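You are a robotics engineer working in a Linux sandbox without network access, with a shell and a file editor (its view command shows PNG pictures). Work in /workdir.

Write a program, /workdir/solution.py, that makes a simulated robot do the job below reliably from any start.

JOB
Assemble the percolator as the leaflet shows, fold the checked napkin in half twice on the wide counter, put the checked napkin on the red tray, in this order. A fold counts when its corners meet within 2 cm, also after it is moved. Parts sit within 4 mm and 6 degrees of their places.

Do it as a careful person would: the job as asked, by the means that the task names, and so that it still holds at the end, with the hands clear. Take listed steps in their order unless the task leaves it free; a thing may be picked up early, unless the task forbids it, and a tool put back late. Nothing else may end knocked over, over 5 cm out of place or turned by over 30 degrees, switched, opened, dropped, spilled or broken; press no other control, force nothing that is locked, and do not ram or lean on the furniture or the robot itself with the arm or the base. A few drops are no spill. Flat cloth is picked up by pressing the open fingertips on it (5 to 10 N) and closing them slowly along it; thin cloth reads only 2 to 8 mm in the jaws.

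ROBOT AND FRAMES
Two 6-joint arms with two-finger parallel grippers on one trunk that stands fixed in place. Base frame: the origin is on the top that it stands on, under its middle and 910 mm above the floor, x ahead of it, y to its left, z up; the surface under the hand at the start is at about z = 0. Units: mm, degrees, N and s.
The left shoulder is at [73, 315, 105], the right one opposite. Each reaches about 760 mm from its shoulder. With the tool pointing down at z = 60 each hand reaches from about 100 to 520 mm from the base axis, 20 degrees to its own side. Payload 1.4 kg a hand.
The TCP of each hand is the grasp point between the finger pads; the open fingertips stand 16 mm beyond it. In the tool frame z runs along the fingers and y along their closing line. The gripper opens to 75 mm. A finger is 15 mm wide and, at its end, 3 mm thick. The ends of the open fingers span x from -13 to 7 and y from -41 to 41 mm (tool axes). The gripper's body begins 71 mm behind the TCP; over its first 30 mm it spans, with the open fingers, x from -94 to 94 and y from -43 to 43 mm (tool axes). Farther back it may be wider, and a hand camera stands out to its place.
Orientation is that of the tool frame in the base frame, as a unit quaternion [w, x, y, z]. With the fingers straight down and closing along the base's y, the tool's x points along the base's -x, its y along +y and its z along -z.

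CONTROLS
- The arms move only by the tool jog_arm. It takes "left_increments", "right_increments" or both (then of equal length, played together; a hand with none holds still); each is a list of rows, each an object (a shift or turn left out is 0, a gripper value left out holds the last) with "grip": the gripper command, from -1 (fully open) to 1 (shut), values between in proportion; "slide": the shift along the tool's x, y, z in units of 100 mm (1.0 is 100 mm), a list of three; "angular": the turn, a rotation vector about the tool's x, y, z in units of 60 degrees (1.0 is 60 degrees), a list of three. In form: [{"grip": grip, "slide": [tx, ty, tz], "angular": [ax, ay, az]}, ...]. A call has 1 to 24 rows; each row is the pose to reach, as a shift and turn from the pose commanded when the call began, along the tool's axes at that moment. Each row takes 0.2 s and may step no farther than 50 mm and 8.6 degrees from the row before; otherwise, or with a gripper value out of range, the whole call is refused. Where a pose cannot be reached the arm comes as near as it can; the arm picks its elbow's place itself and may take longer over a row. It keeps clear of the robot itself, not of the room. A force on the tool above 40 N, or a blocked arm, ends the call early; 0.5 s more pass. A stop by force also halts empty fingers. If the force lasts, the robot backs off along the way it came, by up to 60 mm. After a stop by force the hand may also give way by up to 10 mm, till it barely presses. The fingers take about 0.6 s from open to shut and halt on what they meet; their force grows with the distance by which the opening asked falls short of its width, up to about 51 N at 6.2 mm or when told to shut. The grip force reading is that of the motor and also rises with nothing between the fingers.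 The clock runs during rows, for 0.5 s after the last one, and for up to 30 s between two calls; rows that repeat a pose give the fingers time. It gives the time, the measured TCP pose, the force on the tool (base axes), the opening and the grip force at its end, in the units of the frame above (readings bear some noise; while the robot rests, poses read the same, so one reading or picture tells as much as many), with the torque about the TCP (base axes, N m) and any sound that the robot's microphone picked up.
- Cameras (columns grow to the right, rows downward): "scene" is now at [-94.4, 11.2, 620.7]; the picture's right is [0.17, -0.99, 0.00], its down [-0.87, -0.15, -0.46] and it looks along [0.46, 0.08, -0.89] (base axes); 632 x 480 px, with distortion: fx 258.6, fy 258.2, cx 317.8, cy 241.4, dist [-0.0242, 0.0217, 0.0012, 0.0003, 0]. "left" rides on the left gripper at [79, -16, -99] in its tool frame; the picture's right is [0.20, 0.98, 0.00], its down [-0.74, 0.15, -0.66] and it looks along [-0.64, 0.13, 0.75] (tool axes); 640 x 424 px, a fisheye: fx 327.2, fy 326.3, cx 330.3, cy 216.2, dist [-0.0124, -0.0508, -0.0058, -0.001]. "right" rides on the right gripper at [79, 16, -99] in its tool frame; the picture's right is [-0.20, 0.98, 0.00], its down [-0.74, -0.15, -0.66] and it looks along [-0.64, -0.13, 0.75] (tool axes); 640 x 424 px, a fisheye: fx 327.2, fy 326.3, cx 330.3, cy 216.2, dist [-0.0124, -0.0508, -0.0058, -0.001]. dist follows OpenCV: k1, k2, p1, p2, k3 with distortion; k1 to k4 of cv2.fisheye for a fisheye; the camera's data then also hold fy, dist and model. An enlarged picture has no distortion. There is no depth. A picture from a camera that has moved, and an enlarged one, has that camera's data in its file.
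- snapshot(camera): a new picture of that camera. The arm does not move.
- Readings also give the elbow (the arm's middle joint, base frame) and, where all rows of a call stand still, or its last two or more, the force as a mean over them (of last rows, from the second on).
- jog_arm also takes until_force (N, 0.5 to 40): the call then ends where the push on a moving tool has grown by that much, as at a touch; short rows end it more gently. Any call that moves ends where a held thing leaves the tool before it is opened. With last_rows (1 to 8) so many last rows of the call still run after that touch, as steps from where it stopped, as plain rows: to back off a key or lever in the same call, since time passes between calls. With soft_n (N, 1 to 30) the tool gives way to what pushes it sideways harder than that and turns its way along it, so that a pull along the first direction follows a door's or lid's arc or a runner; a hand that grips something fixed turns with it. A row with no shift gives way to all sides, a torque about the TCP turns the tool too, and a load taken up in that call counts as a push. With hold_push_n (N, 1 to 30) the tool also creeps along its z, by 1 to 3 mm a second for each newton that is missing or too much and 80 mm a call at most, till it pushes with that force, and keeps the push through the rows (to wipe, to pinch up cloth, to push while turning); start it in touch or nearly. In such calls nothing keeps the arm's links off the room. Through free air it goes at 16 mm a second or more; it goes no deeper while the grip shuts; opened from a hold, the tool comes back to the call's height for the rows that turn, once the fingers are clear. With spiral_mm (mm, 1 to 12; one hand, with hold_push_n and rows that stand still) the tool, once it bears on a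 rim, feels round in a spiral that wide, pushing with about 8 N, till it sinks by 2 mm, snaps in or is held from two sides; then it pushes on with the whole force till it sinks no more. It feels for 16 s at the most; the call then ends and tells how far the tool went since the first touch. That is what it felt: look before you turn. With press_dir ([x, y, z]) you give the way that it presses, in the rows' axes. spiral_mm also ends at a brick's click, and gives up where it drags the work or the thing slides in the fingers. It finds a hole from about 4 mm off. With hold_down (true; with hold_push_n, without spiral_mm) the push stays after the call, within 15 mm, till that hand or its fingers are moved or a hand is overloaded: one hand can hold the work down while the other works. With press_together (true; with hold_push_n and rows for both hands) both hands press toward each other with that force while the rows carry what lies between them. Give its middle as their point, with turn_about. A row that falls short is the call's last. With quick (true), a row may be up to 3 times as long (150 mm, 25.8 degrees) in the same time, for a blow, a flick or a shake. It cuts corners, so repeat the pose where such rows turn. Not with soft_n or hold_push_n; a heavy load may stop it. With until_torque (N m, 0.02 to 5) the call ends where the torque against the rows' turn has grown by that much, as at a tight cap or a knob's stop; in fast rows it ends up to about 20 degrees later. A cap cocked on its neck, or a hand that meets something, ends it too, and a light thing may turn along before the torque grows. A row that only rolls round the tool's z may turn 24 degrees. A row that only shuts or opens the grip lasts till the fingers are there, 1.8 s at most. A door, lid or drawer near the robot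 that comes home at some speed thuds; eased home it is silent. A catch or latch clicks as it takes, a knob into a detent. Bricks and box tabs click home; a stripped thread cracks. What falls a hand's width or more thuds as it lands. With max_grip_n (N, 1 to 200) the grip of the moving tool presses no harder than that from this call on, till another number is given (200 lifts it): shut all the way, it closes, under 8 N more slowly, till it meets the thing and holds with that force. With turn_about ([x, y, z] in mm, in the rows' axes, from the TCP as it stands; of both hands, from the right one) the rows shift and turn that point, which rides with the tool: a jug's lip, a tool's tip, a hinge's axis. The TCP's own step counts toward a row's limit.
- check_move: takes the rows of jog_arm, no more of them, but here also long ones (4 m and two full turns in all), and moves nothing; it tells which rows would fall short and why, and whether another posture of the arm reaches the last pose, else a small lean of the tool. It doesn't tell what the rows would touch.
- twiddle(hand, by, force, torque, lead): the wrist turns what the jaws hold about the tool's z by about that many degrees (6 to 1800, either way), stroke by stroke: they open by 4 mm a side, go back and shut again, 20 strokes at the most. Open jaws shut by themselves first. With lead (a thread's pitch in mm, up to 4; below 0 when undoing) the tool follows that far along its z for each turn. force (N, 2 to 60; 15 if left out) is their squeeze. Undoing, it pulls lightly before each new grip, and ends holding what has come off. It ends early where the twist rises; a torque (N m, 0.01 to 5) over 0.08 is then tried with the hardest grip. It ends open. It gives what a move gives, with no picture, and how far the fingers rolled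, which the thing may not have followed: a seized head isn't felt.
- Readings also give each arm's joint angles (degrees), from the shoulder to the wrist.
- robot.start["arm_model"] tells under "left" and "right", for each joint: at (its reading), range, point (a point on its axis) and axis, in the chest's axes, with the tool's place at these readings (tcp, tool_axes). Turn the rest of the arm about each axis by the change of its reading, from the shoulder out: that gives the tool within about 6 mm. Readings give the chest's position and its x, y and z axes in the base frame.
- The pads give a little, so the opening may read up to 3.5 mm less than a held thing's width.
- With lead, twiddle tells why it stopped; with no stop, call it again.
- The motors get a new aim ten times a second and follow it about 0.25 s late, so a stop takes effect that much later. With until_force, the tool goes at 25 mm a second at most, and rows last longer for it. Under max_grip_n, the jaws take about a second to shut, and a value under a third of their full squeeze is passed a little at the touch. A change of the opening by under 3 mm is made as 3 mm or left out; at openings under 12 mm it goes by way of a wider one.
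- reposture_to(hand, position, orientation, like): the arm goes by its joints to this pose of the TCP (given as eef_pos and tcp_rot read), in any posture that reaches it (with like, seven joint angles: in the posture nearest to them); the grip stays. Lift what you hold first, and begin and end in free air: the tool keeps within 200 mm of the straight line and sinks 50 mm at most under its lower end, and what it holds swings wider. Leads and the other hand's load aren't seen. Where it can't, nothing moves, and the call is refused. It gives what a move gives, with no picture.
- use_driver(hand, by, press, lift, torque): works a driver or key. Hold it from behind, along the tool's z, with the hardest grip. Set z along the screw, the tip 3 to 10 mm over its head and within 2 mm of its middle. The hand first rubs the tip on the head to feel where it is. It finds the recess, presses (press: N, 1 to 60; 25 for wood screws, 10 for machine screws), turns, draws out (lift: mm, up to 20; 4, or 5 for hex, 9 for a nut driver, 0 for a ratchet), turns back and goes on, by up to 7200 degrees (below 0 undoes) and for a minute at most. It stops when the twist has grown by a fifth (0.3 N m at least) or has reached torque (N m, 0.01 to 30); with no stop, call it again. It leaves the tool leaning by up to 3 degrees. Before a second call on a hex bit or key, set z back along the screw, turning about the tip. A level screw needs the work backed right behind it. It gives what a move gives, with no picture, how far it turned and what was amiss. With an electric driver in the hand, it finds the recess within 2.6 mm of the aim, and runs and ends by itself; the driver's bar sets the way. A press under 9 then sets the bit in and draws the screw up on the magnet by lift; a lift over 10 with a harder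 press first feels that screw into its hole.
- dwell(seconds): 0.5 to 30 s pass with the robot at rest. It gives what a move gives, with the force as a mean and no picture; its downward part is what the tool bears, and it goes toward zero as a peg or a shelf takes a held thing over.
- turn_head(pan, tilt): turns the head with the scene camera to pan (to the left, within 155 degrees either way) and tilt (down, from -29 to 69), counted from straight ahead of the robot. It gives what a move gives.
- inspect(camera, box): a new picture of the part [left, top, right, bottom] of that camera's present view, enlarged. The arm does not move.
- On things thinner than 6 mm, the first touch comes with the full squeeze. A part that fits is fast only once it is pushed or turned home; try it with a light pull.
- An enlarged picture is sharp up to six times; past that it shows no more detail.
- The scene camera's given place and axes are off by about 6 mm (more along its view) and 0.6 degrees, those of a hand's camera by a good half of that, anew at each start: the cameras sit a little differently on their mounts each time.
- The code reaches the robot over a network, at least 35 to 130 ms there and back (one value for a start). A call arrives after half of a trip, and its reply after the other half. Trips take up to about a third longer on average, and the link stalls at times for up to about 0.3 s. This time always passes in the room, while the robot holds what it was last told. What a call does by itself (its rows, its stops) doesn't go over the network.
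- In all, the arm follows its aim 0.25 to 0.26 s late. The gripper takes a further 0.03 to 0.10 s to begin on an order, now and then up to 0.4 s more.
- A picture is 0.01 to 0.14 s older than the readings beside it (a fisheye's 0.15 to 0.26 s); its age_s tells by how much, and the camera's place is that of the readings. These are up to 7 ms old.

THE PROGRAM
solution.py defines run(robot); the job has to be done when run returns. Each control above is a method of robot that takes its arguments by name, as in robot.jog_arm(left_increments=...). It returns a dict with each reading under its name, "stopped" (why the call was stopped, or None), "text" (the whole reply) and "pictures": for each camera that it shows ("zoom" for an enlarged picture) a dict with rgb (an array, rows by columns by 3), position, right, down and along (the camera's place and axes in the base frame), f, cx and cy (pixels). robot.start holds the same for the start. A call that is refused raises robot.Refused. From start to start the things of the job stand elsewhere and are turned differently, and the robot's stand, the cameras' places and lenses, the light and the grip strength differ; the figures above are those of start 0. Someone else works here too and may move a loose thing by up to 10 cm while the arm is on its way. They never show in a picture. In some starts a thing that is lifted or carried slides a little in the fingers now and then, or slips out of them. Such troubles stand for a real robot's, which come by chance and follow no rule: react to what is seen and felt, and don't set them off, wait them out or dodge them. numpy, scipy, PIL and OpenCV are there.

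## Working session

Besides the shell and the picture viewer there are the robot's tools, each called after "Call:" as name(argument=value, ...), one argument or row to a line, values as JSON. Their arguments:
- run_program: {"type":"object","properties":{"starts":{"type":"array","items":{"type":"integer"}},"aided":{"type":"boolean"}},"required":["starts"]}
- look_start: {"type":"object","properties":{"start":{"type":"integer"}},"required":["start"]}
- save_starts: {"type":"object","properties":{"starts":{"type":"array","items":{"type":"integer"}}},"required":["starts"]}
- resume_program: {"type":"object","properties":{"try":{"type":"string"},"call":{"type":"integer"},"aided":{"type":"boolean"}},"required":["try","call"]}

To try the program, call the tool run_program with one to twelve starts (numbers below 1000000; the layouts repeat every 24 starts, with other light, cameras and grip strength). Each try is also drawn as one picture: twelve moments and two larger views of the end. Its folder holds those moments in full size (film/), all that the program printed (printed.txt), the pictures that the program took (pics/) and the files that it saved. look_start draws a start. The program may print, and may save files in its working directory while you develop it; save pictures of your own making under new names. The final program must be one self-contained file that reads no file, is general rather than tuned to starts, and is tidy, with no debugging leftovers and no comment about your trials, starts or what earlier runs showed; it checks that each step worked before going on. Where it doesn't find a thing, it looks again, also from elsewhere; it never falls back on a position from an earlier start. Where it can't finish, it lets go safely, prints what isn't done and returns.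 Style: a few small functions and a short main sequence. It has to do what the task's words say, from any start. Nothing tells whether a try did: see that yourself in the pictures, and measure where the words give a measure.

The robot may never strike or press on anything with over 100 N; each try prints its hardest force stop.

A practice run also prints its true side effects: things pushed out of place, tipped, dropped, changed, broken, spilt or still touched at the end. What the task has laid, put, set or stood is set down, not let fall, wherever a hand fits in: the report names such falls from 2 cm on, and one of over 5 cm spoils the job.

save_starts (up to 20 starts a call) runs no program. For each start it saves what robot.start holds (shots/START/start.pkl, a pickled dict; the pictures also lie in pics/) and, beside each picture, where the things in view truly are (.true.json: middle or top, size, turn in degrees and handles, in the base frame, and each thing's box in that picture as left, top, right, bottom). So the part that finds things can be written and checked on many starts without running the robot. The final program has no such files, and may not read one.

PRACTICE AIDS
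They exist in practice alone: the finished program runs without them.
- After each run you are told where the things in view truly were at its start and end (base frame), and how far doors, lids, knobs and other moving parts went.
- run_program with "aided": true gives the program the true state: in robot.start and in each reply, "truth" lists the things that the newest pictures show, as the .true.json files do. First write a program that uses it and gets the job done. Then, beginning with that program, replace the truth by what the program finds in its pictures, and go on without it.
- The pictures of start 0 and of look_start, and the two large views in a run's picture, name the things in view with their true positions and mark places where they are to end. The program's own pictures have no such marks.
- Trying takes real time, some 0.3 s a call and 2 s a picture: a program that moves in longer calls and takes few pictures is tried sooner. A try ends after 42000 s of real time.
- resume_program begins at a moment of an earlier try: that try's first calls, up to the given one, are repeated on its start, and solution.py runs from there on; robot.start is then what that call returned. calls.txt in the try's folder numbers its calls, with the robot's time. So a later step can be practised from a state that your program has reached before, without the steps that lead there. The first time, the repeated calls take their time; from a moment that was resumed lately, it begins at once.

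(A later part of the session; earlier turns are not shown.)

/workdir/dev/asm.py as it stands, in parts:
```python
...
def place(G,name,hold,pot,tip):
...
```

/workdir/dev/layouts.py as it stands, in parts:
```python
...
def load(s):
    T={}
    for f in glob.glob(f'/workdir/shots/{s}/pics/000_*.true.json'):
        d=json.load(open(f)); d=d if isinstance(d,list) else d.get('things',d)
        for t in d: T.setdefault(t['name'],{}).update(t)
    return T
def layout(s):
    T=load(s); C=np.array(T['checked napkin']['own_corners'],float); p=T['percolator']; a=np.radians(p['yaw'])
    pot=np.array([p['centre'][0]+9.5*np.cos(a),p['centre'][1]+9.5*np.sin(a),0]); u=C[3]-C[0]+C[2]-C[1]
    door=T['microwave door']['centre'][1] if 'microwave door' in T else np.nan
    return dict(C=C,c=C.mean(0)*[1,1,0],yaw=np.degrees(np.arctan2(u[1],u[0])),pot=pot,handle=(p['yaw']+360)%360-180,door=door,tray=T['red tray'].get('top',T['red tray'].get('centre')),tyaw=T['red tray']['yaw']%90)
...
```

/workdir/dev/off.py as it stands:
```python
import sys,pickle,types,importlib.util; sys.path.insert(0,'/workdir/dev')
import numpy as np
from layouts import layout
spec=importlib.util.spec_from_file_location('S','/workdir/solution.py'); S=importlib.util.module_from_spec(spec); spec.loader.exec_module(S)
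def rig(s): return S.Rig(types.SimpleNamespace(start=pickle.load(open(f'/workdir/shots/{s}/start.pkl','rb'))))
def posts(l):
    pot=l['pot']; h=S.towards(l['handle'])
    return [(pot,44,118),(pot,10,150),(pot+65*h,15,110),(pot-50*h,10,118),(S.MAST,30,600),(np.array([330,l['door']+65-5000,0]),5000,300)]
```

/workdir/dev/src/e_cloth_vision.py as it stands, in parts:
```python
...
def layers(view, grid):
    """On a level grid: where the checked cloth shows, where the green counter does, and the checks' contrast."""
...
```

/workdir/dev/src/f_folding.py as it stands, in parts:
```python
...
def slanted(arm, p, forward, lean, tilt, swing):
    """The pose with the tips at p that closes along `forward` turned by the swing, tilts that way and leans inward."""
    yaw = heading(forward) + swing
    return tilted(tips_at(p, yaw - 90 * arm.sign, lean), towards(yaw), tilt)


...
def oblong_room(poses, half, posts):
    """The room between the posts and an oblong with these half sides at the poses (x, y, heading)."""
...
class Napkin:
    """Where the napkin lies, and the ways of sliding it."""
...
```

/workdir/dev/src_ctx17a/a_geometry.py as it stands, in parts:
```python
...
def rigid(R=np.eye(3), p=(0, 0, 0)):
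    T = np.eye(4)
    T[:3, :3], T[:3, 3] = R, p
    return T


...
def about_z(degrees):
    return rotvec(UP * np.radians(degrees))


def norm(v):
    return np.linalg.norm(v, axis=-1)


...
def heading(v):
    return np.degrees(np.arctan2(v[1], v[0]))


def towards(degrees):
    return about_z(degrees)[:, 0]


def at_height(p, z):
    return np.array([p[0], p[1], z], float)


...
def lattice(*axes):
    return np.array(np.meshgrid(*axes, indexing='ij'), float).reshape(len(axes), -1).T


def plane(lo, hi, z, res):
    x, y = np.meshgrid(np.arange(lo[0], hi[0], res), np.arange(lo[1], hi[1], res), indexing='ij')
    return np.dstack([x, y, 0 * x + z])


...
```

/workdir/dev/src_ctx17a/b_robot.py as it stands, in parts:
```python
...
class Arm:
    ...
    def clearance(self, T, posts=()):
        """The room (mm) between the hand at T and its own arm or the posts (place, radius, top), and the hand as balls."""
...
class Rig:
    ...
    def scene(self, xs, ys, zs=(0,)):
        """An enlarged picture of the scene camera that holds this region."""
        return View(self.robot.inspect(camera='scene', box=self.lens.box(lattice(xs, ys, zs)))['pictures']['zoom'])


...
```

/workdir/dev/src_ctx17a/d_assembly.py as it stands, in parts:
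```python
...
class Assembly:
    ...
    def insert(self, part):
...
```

View /workdir/pics/m.png

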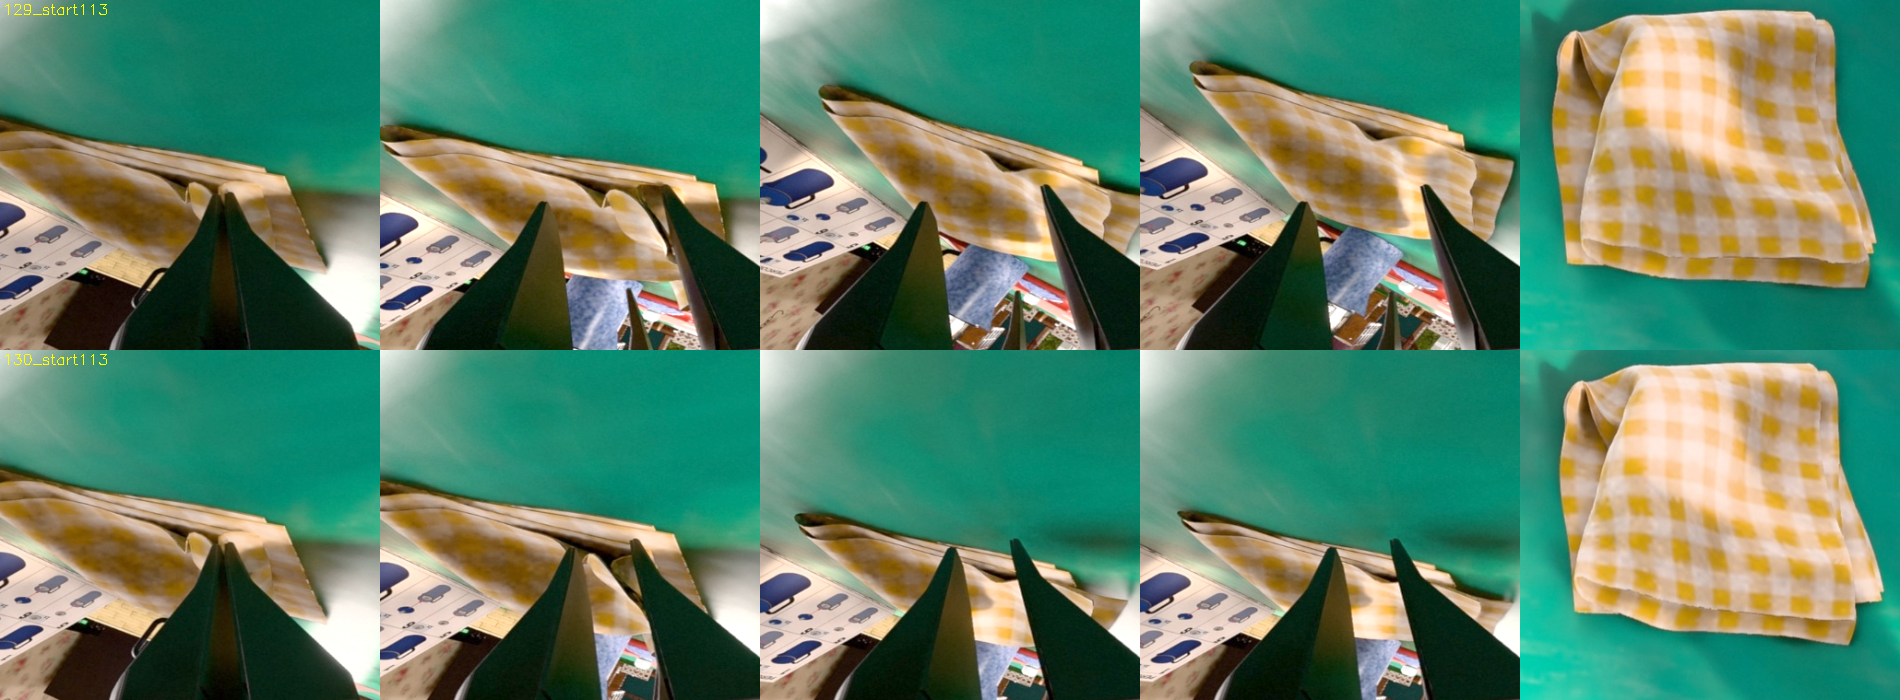

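```bash
cd /workdir; cat dev/layouts.py; ls shots | tr '\n' ' '; cat > /tmp/t.py <<'EOF'
import sys,json,glob; sys.path.insert(0,'/workdir/dev')
from off import *
for s in range(24):
    l=layout(s); T=json.load(open(glob.glob(f'/workdir/shots/{s}/pics/*scene.true.json')[0]))
    T=T if isinstance(T,list) else T['things']
    lf=[t for t in T if 'leaflet' in t['name']]
    C=np.array([t for t in T if t['name']=='checked napkin'][0]['own_corners'])
    print(s,'nap',C.mean(0)[:2].round().astype(int),round(S.heading(C[3]-C[0]+C[2]-C[1])),'pot',l['pot'][:2].round().astype(int),round(l['handle']),'door',l['door'],'leaf',[(np.round(t['centre'][:2]).astype(int).tolist(),round(t['yaw'])) for t in lf])
print(lf)
EOF
python3 /tmp/t.py
```

```text
import json,pickle,numpy as np,glob
def load(s):
    T={}
    for f in glob.glob(f'/workdir/shots/{s}/pics/000_*.true.json'):
        d=json.load(open(f)); d=d if isinstance(d,list) else d.get('things',d)
        for t in d: T.setdefault(t['name'],{}).update(t)
    return T
def layout(s):
    T=load(s); C=np.array(T['checked napkin']['own_corners'],float); p=T['percolator']; a=np.radians(p['yaw'])
    pot=np.array([p['centre'][0]+9.5*np.cos(a),p['centre'][1]+9.5*np.sin(a),0]); u=C[3]-C[0]+C[2]-C[1]
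    door=T['microwave door']['centre'][1] if 'microwave door' in T else np.nan
    return dict(C=C,c=C.mean(0)*[1,1,0],yaw=np.degrees(np.arctan2(u[1],u[0])),pot=pot,handle=(p['yaw']+360)%360-180,door=door,tray=T['red tray'].get('top',T['red tray'].get('centre')),tyaw=T['red tray']['yaw']%90)
if __name__=='__main__':
    for s in range(24):
        l=layout(s); ml=(l['C'][0]+l['C'][3])/2
        print(s,l['c'][:2].round(),round(l['yaw']),'pot',l['pot'][:2].round(),round(l['handle']),'door',l['door'],'tray',l['tray'][:2],round(l['tyaw']),'pot-midleft',(l['pot']-ml)[:2].round())
0 1 10 11 12 13 14 15 16 17 18 19 2 20 21 22 23 24 25 3 4 48 5 6 7 8 9 0 nap [ 417 -202] 2 pot [356 109] -4 door -493.0 leaf []
1 nap [ 385 -226] 9 pot [280  50] 178 door -543.0 leaf [([699, 154], -96)]
2 nap [ 408 -265] -2 pot [422  62] -23 door -543.0 leaf [([741, 104], -89)]
3 nap [ 387 -165] 20 pot [435 113] 49 door -493.0 leaf []
4 nap [ 370 -198] 4 pot [401 135] 25 door -543.0 leaf []
5 nap [ 348 -196] 14 pot [377  96] 12 door -493.0 leaf []
6 nap [ 396 -142] 1 pot [405 118] -146 door -493.0 leaf []
7 nap [ 370 -174] 8 pot [317 105] 7 door -493.0 leaf [([659, 262], -88)]
8 nap [ 325 -191] 11 pot [324  39] -5 door -543.0 leaf [([671, 124], -88)]
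9 nap [ 385 -175] 6 pot [403 114] -6 door -493.0 leaf []
10 nap [ 369 -138] -5 pot [364 203] -174 door -443.0 leaf []
11 nap [ 366 -176] 8 pot [413  78] -175 door -493.0 leaf [([710, 234], -89)]
12 nap [ 354 -244] 1 pot [430  47] 69 door -593.0 leaf [([723, 89], -81)]
13 nap [ 422 -167] -6 pot [329  91] -9 door -493.0 leaf []
14 nap [ 417 -297] -5 pot [437  21] -86 door -593.0 leaf [([737, -13], -90)]
15 nap [ 402 -182] -12 pot [422  76] -2 door -493.0 leaf []
16 nap [ 318 -230] 0 pot [410  34] 7 door -593.0 leaf [([646, 113], -83)]
17 nap [ 410 -177] 10 pot [345 129] 9 door -493.0 leaf [([708, 161], -84)]
18 nap [ 371 -253] 8 pot [448  67] -171 door -543.0 leaf [([680, 210], -99)]
19 nap [ 337 -127] 1 pot [379 105] -14 door -493.0 leaf [([654, 266], -99)]
20 nap [ 358 -200] -10 pot [380 114] 175 door -493.0 leaf [([692, 249], -83)]
21 nap [ 336 -263] -3 pot [334  58] 164 door -593.0 leaf [([683, 84], -89)]
22 nap [ 351 -158] 2 pot [393 100] 22 door -493.0 leaf []
23 nap [ 396 -142] 1 pot [341  80] -1 door -493.0 leaf [([717, 97], -101)]
[{'name': 'percolator leaflet', 'centre': [717.0, 97.0, 133.0], 'size': [420.0, 193.0, 265.0], 'yaw': -101.0, 'tilt': 0, 'foot_top_z': [0.0, 265.0], 'box': [265, -1, 430, 136]}]
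```

```bash
cd /workdir; cat > /tmp/t.py <<'EOF'
import sys,json,glob; sys.path.insert(0,'/workdir/dev')
from off import *
from multiprocessing import Pool
def P(l):
    f=l['door']+20; return posts(l)[:4]+[(S.MAST,30,600),(np.array([330,f-5000,0]),5000,300),(np.array([295,f-20,0]),70,300)]
def one(s):
    l=layout(s); R=rig(s); ps=P(l); N=S.Napkin(R); N.posts=ps; bar=N.barriers+[ps[4]]
    hands={arm:[(lean,S.slanted(arm,[0,arm.sign*155,0],S.towards(0),lean,-1,0)) for lean in (-25,-15,0,10,20)] for arm in R.arms}
    now=S.at_height(l['c'],l['yaw'])
    def rooms(place):
        T=S.rigid(S.about_z(place[2]),place*S.FLAT)
        return [max((round(min(arm.clearance(T@p,ps)[0],22)),-abs(k),k) for k,p in poses)[::2] for arm,poses in hands.items()]
    def worth(place):
        r=min(S.oblong_room(place,(175,175),bar)+20,22); c=S.norm((place-now)*[.06,.06,.5])
        if r<0: return -99
        return min(r,*[x[0] for x in rooms(place)])-c
    g=max([now+d for d in S.lattice(range(-120,61,20),range(-60,61,15),(0,-10,10))],key=worth)
    return f'{s} {now.round().astype(int)} {rooms(now)} > {(g-now).round().astype(int)} {rooms(g)}'
print('\n'.join(Pool(4).map(one,range(24))))
EOF
OMP_NUM_THREADS=1 timeout 550 python3 /tmp/t.py; nproc
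```

```text
0 [ 417 -202    2] [(0, 10), (22, -15)] > [  0 -30 -10] [(22, 20), (22, -25)]
1 [ 385 -226    9] [(-17, 10), (22, 0)] > [60  0  0] [(22, 20), (22, 0)]
2 [ 408 -265   -2] [(-27, 20), (22, -15)] > [-40   0  10] [(22, 10), (22, -15)]
3 [ 387 -165   20] [(22, 0), (22, 0)] > [0 0 0] [(22, 0), (22, 0)]
4 [ 370 -198    4] [(22, 0), (22, 0)] > [0 0 0] [(22, 0), (22, 0)]
5 [ 348 -196   14] [(21, 0), (22, -15)] > [  0 -15   0] [(22, 0), (22, -15)]
6 [ 396 -142    1] [(-20, 0), (22, 0)] > [-100    0    0] [(22, -15), (22, -15)]
7 [ 370 -174    8] [(-19, 0), (22, 0)] > [ 60 -45   0] [(22, 10), (22, -15)]
8 [ 325 -191   11] [(-16, 20), (22, 0)] > [-40 -60   0] [(22, 0), (21, -25)]
9 [ 385 -175    6] [(-7, 0), (22, 0)] > [-20 -30   0] [(22, 0), (22, -15)]
10 [ 369 -138   -5] [(22, 0), (22, -25)] > [0 0 0] [(22, 0), (22, -25)]
11 [ 366 -176    8] [(-12, 0), (22, 0)] > [-20 -45   0] [(22, 0), (22, -25)]
12 [ 354 -244    1] [(9, 10), (22, 0)] > [-20   0   0] [(22, 10), (22, -15)]
13 [ 422 -167   -6] [(18, 20), (22, 0)] > [20  0  0] [(22, 20), (22, 0)]
14 [ 417 -297   -5] [(-199, 0), (22, -15)] > [-40 -15  10] [(22, 20), (22, -15)]
15 [ 402 -182  -12] [(-32, 10), (22, -15)] > [-100    0   10] [(22, 0), (22, -25)]
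16 [ 318 -230    0] [(5, 0), (22, 0)] > [-20   0   0] [(22, 0), (22, 0)]
17 [ 410 -177   10] [(2, 0), (22, 0)] > [-40 -30   0] [(22, 0), (22, -15)]
18 [ 371 -253    8] [(22, 10), (22, -15)] > [0 0 0] [(22, 10), (22, -15)]
19 [ 337 -127    1] [(-2, -15), (22, 0)] > [-40 -15   0] [(22, -15), (22, -15)]
20 [ 358 -200  -10] [(9, 0), (22, -25)] > [ 60 -15   0] [(22, 20), (22, -25)]
21 [ 336 -263   -3] [(-11, 10), (22, -15)] > [ 20 -45   0] [(21, 20), (21, -25)]
22 [ 351 -158    2] [(-20, 0), (22, -15)] > [-60   0   0] [(22, 10), (22, -15)]
23 [ 396 -142    1] [(-10, 10), (22, 0)] > [ 40 -30 -10] [(22, 20), (22, 0)]
2
```

```bash
cd /workdir; cat > /tmp/t2.py <<'EOF'
import sys,cv2; sys.path.insert(0,'/workdir/dev')
from off import *
G=S.plane((50,-540),(680,130),1,3); ims=[]
for s in range(24):
    R=rig(s); L=S.layers(R.lens,G); im=np.dstack([L.cloth*255,(L.cloth|L.counter)*200,L.cloth*255]).astype(np.uint8)[::-1,::-1].copy(); cv2.putText(im,str(s),(2,14),0,.5,(0,0,255),1); ims.append(im)
cv2.imwrite('pics/m.png',np.vstack([np.hstack(ims[i:i+8]) for i in (0,8,16)]))
EOF
python3 /tmp/t2.py
```

```text
(no output)
```

View /workdir/pics/m.png

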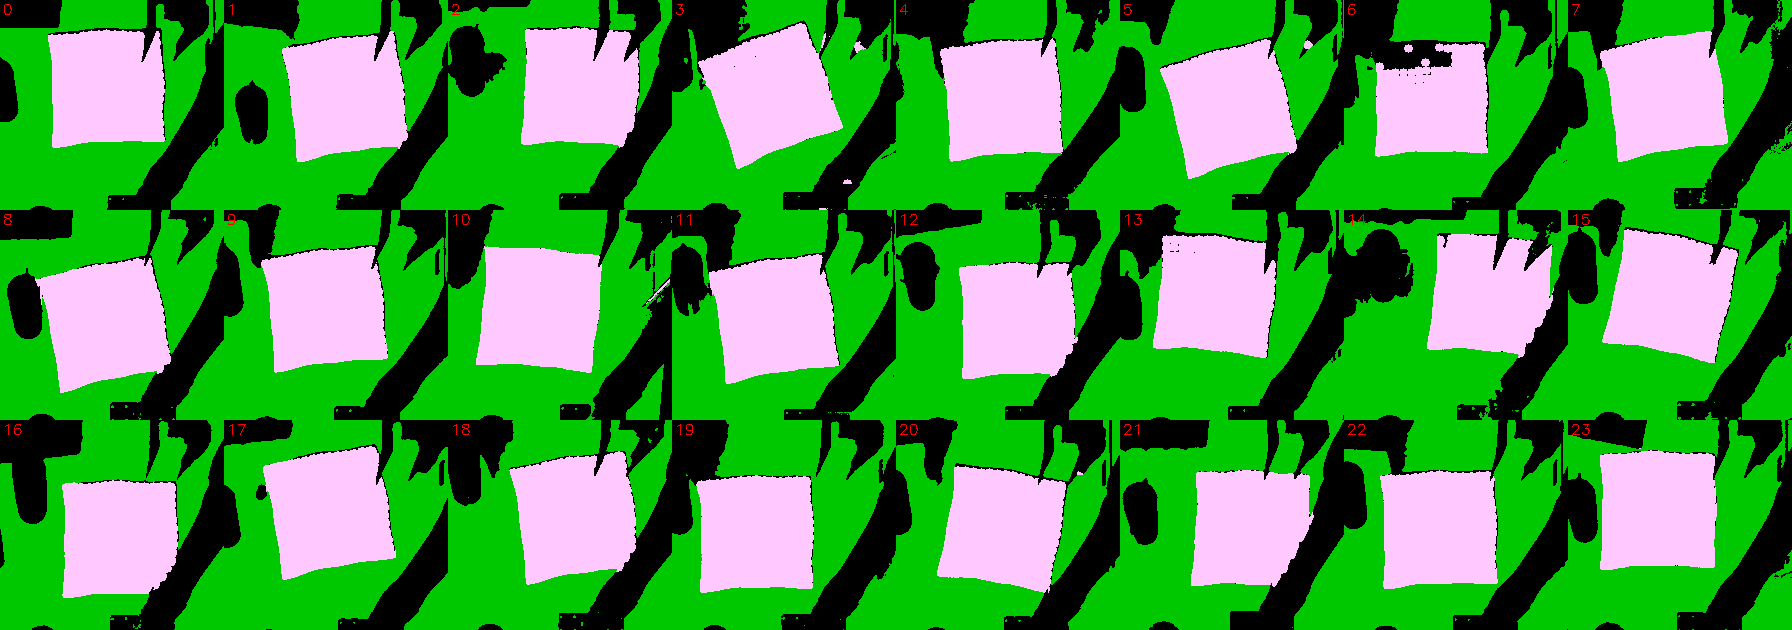

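```bash
cd /workdir; sed -i 's/range(-120,61,20),range(-60,61,15)/range(-120,21,20),range(-75,46,15)/; s/range(24))))/(1,7,20,23))))/' /tmp/t.py; OMP_NUM_THREADS=1 timeout 550 python3 /tmp/t.py; grep -a "^arr\|^stances" runs/103_*/out.txt runs/104_*/out.txt | cut -c6-90
```

```text
1 [ 385 -226    9] [(-17, 10), (22, 0)] > [  0   0 -10] [(22, 10), (22, -15)]
7 [ 370 -174    8] [(-19, 0), (22, 0)] > [ 20 -45 -10] [(22, 10), (22, -25)]
20 [ 358 -200  -10] [(9, 0), (22, -25)] > [  0   0 -10] [(22, 10), (22, -25)]
23 [ 396 -142    1] [(-10, 10), (22, 0)] > [ 20 -15 -10] [(21, 20), (22, 0)]
103_start1/out.txt:arrange [ 387. -235. 8.] -17 [ 395. -230. 0.] 21
103_start1/out.txt:arrange [ 394. -232. 5.] 0 [ 395. -230. 0.] 21
103_start1/out.txt:arrange [ 397. -233. 4.] 6 [ 395. -230. 0.] 21
103_start1/out.txt:stances [10. -1. 0.] [-10. -1. 0.] 5.83
103_start1/out.txt:arrange [ 351. -249. 95.] -30 [ 295. -210. 0.] 21
103_start1/out.txt:arrange [ 294. -207. 3.] 20 [ 295. -210. 0.] 21
103_start113/out.txt:arrange [ 414. -177. 11.] 8 [ 395. -200. 15.] 20
103_start113/out.txt:arrange [ 398. -198. 15.] 20 [ 395. -200. 15.] 20
103_start113/out.txt:stances [ 0. -1. 0.] [-15. -1. 0.] 21.04
103_start113/out.txt:arrange [ 345. -171. 92.] -142 [ 295. -160. 0.] 22
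103_start113/out.txt:arrange [ 285. -156. 8.] 18 [ 295. -160. 0.] 22
103_start14/out.txt:arrange [ 422. -303. -4.] -32 [ 395. -260. 15.] 18
103_start14/out.txt:arrange [ 395. -269. 3.] -17 [ 395. -260. 15.] 18
103_start14/out.txt:arrange [ 396. -264. 5.] -5 [ 395. -260. 15.] 18
103_start14/out.txt:arrange [ 398. -262. 8.] 4 [ 395. -260. 15.] 18
103_start14/out.txt:stances [10. -1. 0.] [ 0. -1. 0.] 10.70
103_start14/out.txt:arrange [ 346. -288. 93.] -140 [ 295. -260. 8.] 17
103_start14/out.txt:arrange [ 296. -256. 14.] -5 [ 295. -260. 8.] 17
103_start14/out.txt:arrange [ 298. -257. 12.] 1 [ 295. -260. 8.] 17
103_start2/out.txt:arrange [ 414. -266. -2.] -32 [ 395. -245. 15.] 19
103_start2/out.txt:arrange [ 394. -249. 5.] -9 [ 395. -245. 15.] 19
103_start2/out.txt:arrange [ 397. -246. 9.] 5 [ 395. -245. 15.] 19
103_start2/out.txt:stances [10. -1. 0.] [-15. -1. 0.] 16.58
103_start2/out.txt:arrange [ 355. -234. 94.] -37 [ 295. -220. 0.] 22
103_start2/out.txt:arrange [ 290. -217. 1.] 21 [ 295. -220. 0.] 22
103_start23/out.txt:arrange [ 403. -138. 0.] -9 [ 415. -170. -15.] 19
103_start23/out.txt:arrange [ 416. -171. -8.] 5 [ 415. -170. -15.] 19
103_start23/out.txt:arrange [ 416. -169. -7.] 3 [ 415. -170. -15.] 19
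103_start23/out.txt:arrange [ 417. -170. -8.] 4 [ 415. -170. -15.] 19
103_start23/out.txt:stances [35. -1. 0.] [-10. -1. 0.] 6.62
103_start23/out.txt:arrange [ 352. -199. 91.] -28 [ 295. -200. 0.] 21
103_start23/out.txt:arrange [ 297. -200. 2.] 20 [ 295. -200. 0.] 21
103_start7/out.txt:arrange [ 387. -161. 9.] -20 [ 375. -170. 30.] 19
103_start7/out.txt:arrange [ 380. -178. 13.] -16 [ 375. -170. 30.] 19
103_start7/out.txt:arrange [ 382. -178. 15.] -14 [ 375. -170. 30.] 19
103_start7/out.txt:arrange [ 382. -178. 18.] -11 [ 375. -170. 30.] 19
103_start7/out.txt:arrange [ 380. -177. 20.] -7 [ 375. -170. 30.] 19
103_start7/out.txt:stances [-5. -1. 0.] [-10. -1. 0.] 16.03
103_start7/out.txt:arrange [ 348. -177. 93.] -20 [ 295. -160. 0.] 22
103_start7/out.txt:arrange [ 293. -154. 15.] -15 [ 295. -160. 0.] 22
103_start7/out.txt:arrange [ 297. -161. 4.] 15 [ 295. -160. 0.] 22
104_start0/out.txt:arr 413 -190 2 -7 > 415 -170 -15 20
104_start0/out.txt:arr 411 -169 -11 2 > 415 -170 -15 20
104_start0/out.txt:arr 405 -169 -14 8 > 415 -170 -15 20
104_start0/out.txt:stances [10. -1. 0.] [-10. -1. 0.] 9.65
104_start0/out.txt:arr 356 -187 89 -18 > 295 -170 0 21
104_start0/out.txt:arr 295 -169 1 21 > 295 -170 0 21
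104_start2/out.txt:arr 414 -266 -2 -27 > 395 -245 15 19
104_start2/out.txt:arr 392 -258 5 5 > 395 -245 15 19
104_start2/out.txt:arr 397 -243 19 19 > 395 -245 15 19
104_start2/out.txt:stances [ 5. -1. 0.] [-10. -1. 0.] 14.20
104_start2/out.txt:arr 353 -232 93 -35 > 295 -220 0 22
104_start2/out.txt:arr 294 -221 1 21 > 295 -220 0 22
104_start23/out.txt:arr 403 -138 0 -11 > 415 -170 -15 19
104_start23/out.txt:arr 408 -161 -6 -9 > 415 -170 -15 19
104_start23/out.txt:arr 410 -168 -13 15 > 415 -170 -15 19
104_start23/out.txt:stances [30. -1. 0.] [-5. -1. 0.] 13.81
104_start23/out.txt:arr 352 -203 88 -17 > 295 -200 0 21
104_start23/out.txt:arr 289 -199 1 20 > 295 -200 0 21
104_start7/out.txt:arr 387 -161 9 -20 > 375 -170 30 19
104_start7/out.txt:arr 377 -179 18 -8 > 375 -170 30 19
104_start7/out.txt:arr 372 -173 27 18 > 375 -170 30 19
104_start7/out.txt:stances [ 0. -1. 0.] [ 0. -1. 0.] 22.07
104_start7/out.txt:arr 347 -176 92 -18 > 295 -160 0 22
104_start7/out.txt:arr 292 -156 4 9 > 295 -160 0 22
104_start7/out.txt:arr 293 -159 -2 21 > 295 -160 0 22
104_start8/out.txt:arr 337 -183 13 -16 > 295 -215 15 19
104_start8/out.txt:arr 297 -219 21 19 > 295 -215 15 19
104_start8/out.txt:stances [ 5. -1. 0.] [-15. -1. 0.] 19.79
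104_start8/out.txt:arr 355 -246 91 -19 > 295 -250 8 19
104_start8/out.txt:arr 299 -249 12 17 > 295 -250 8 19
```

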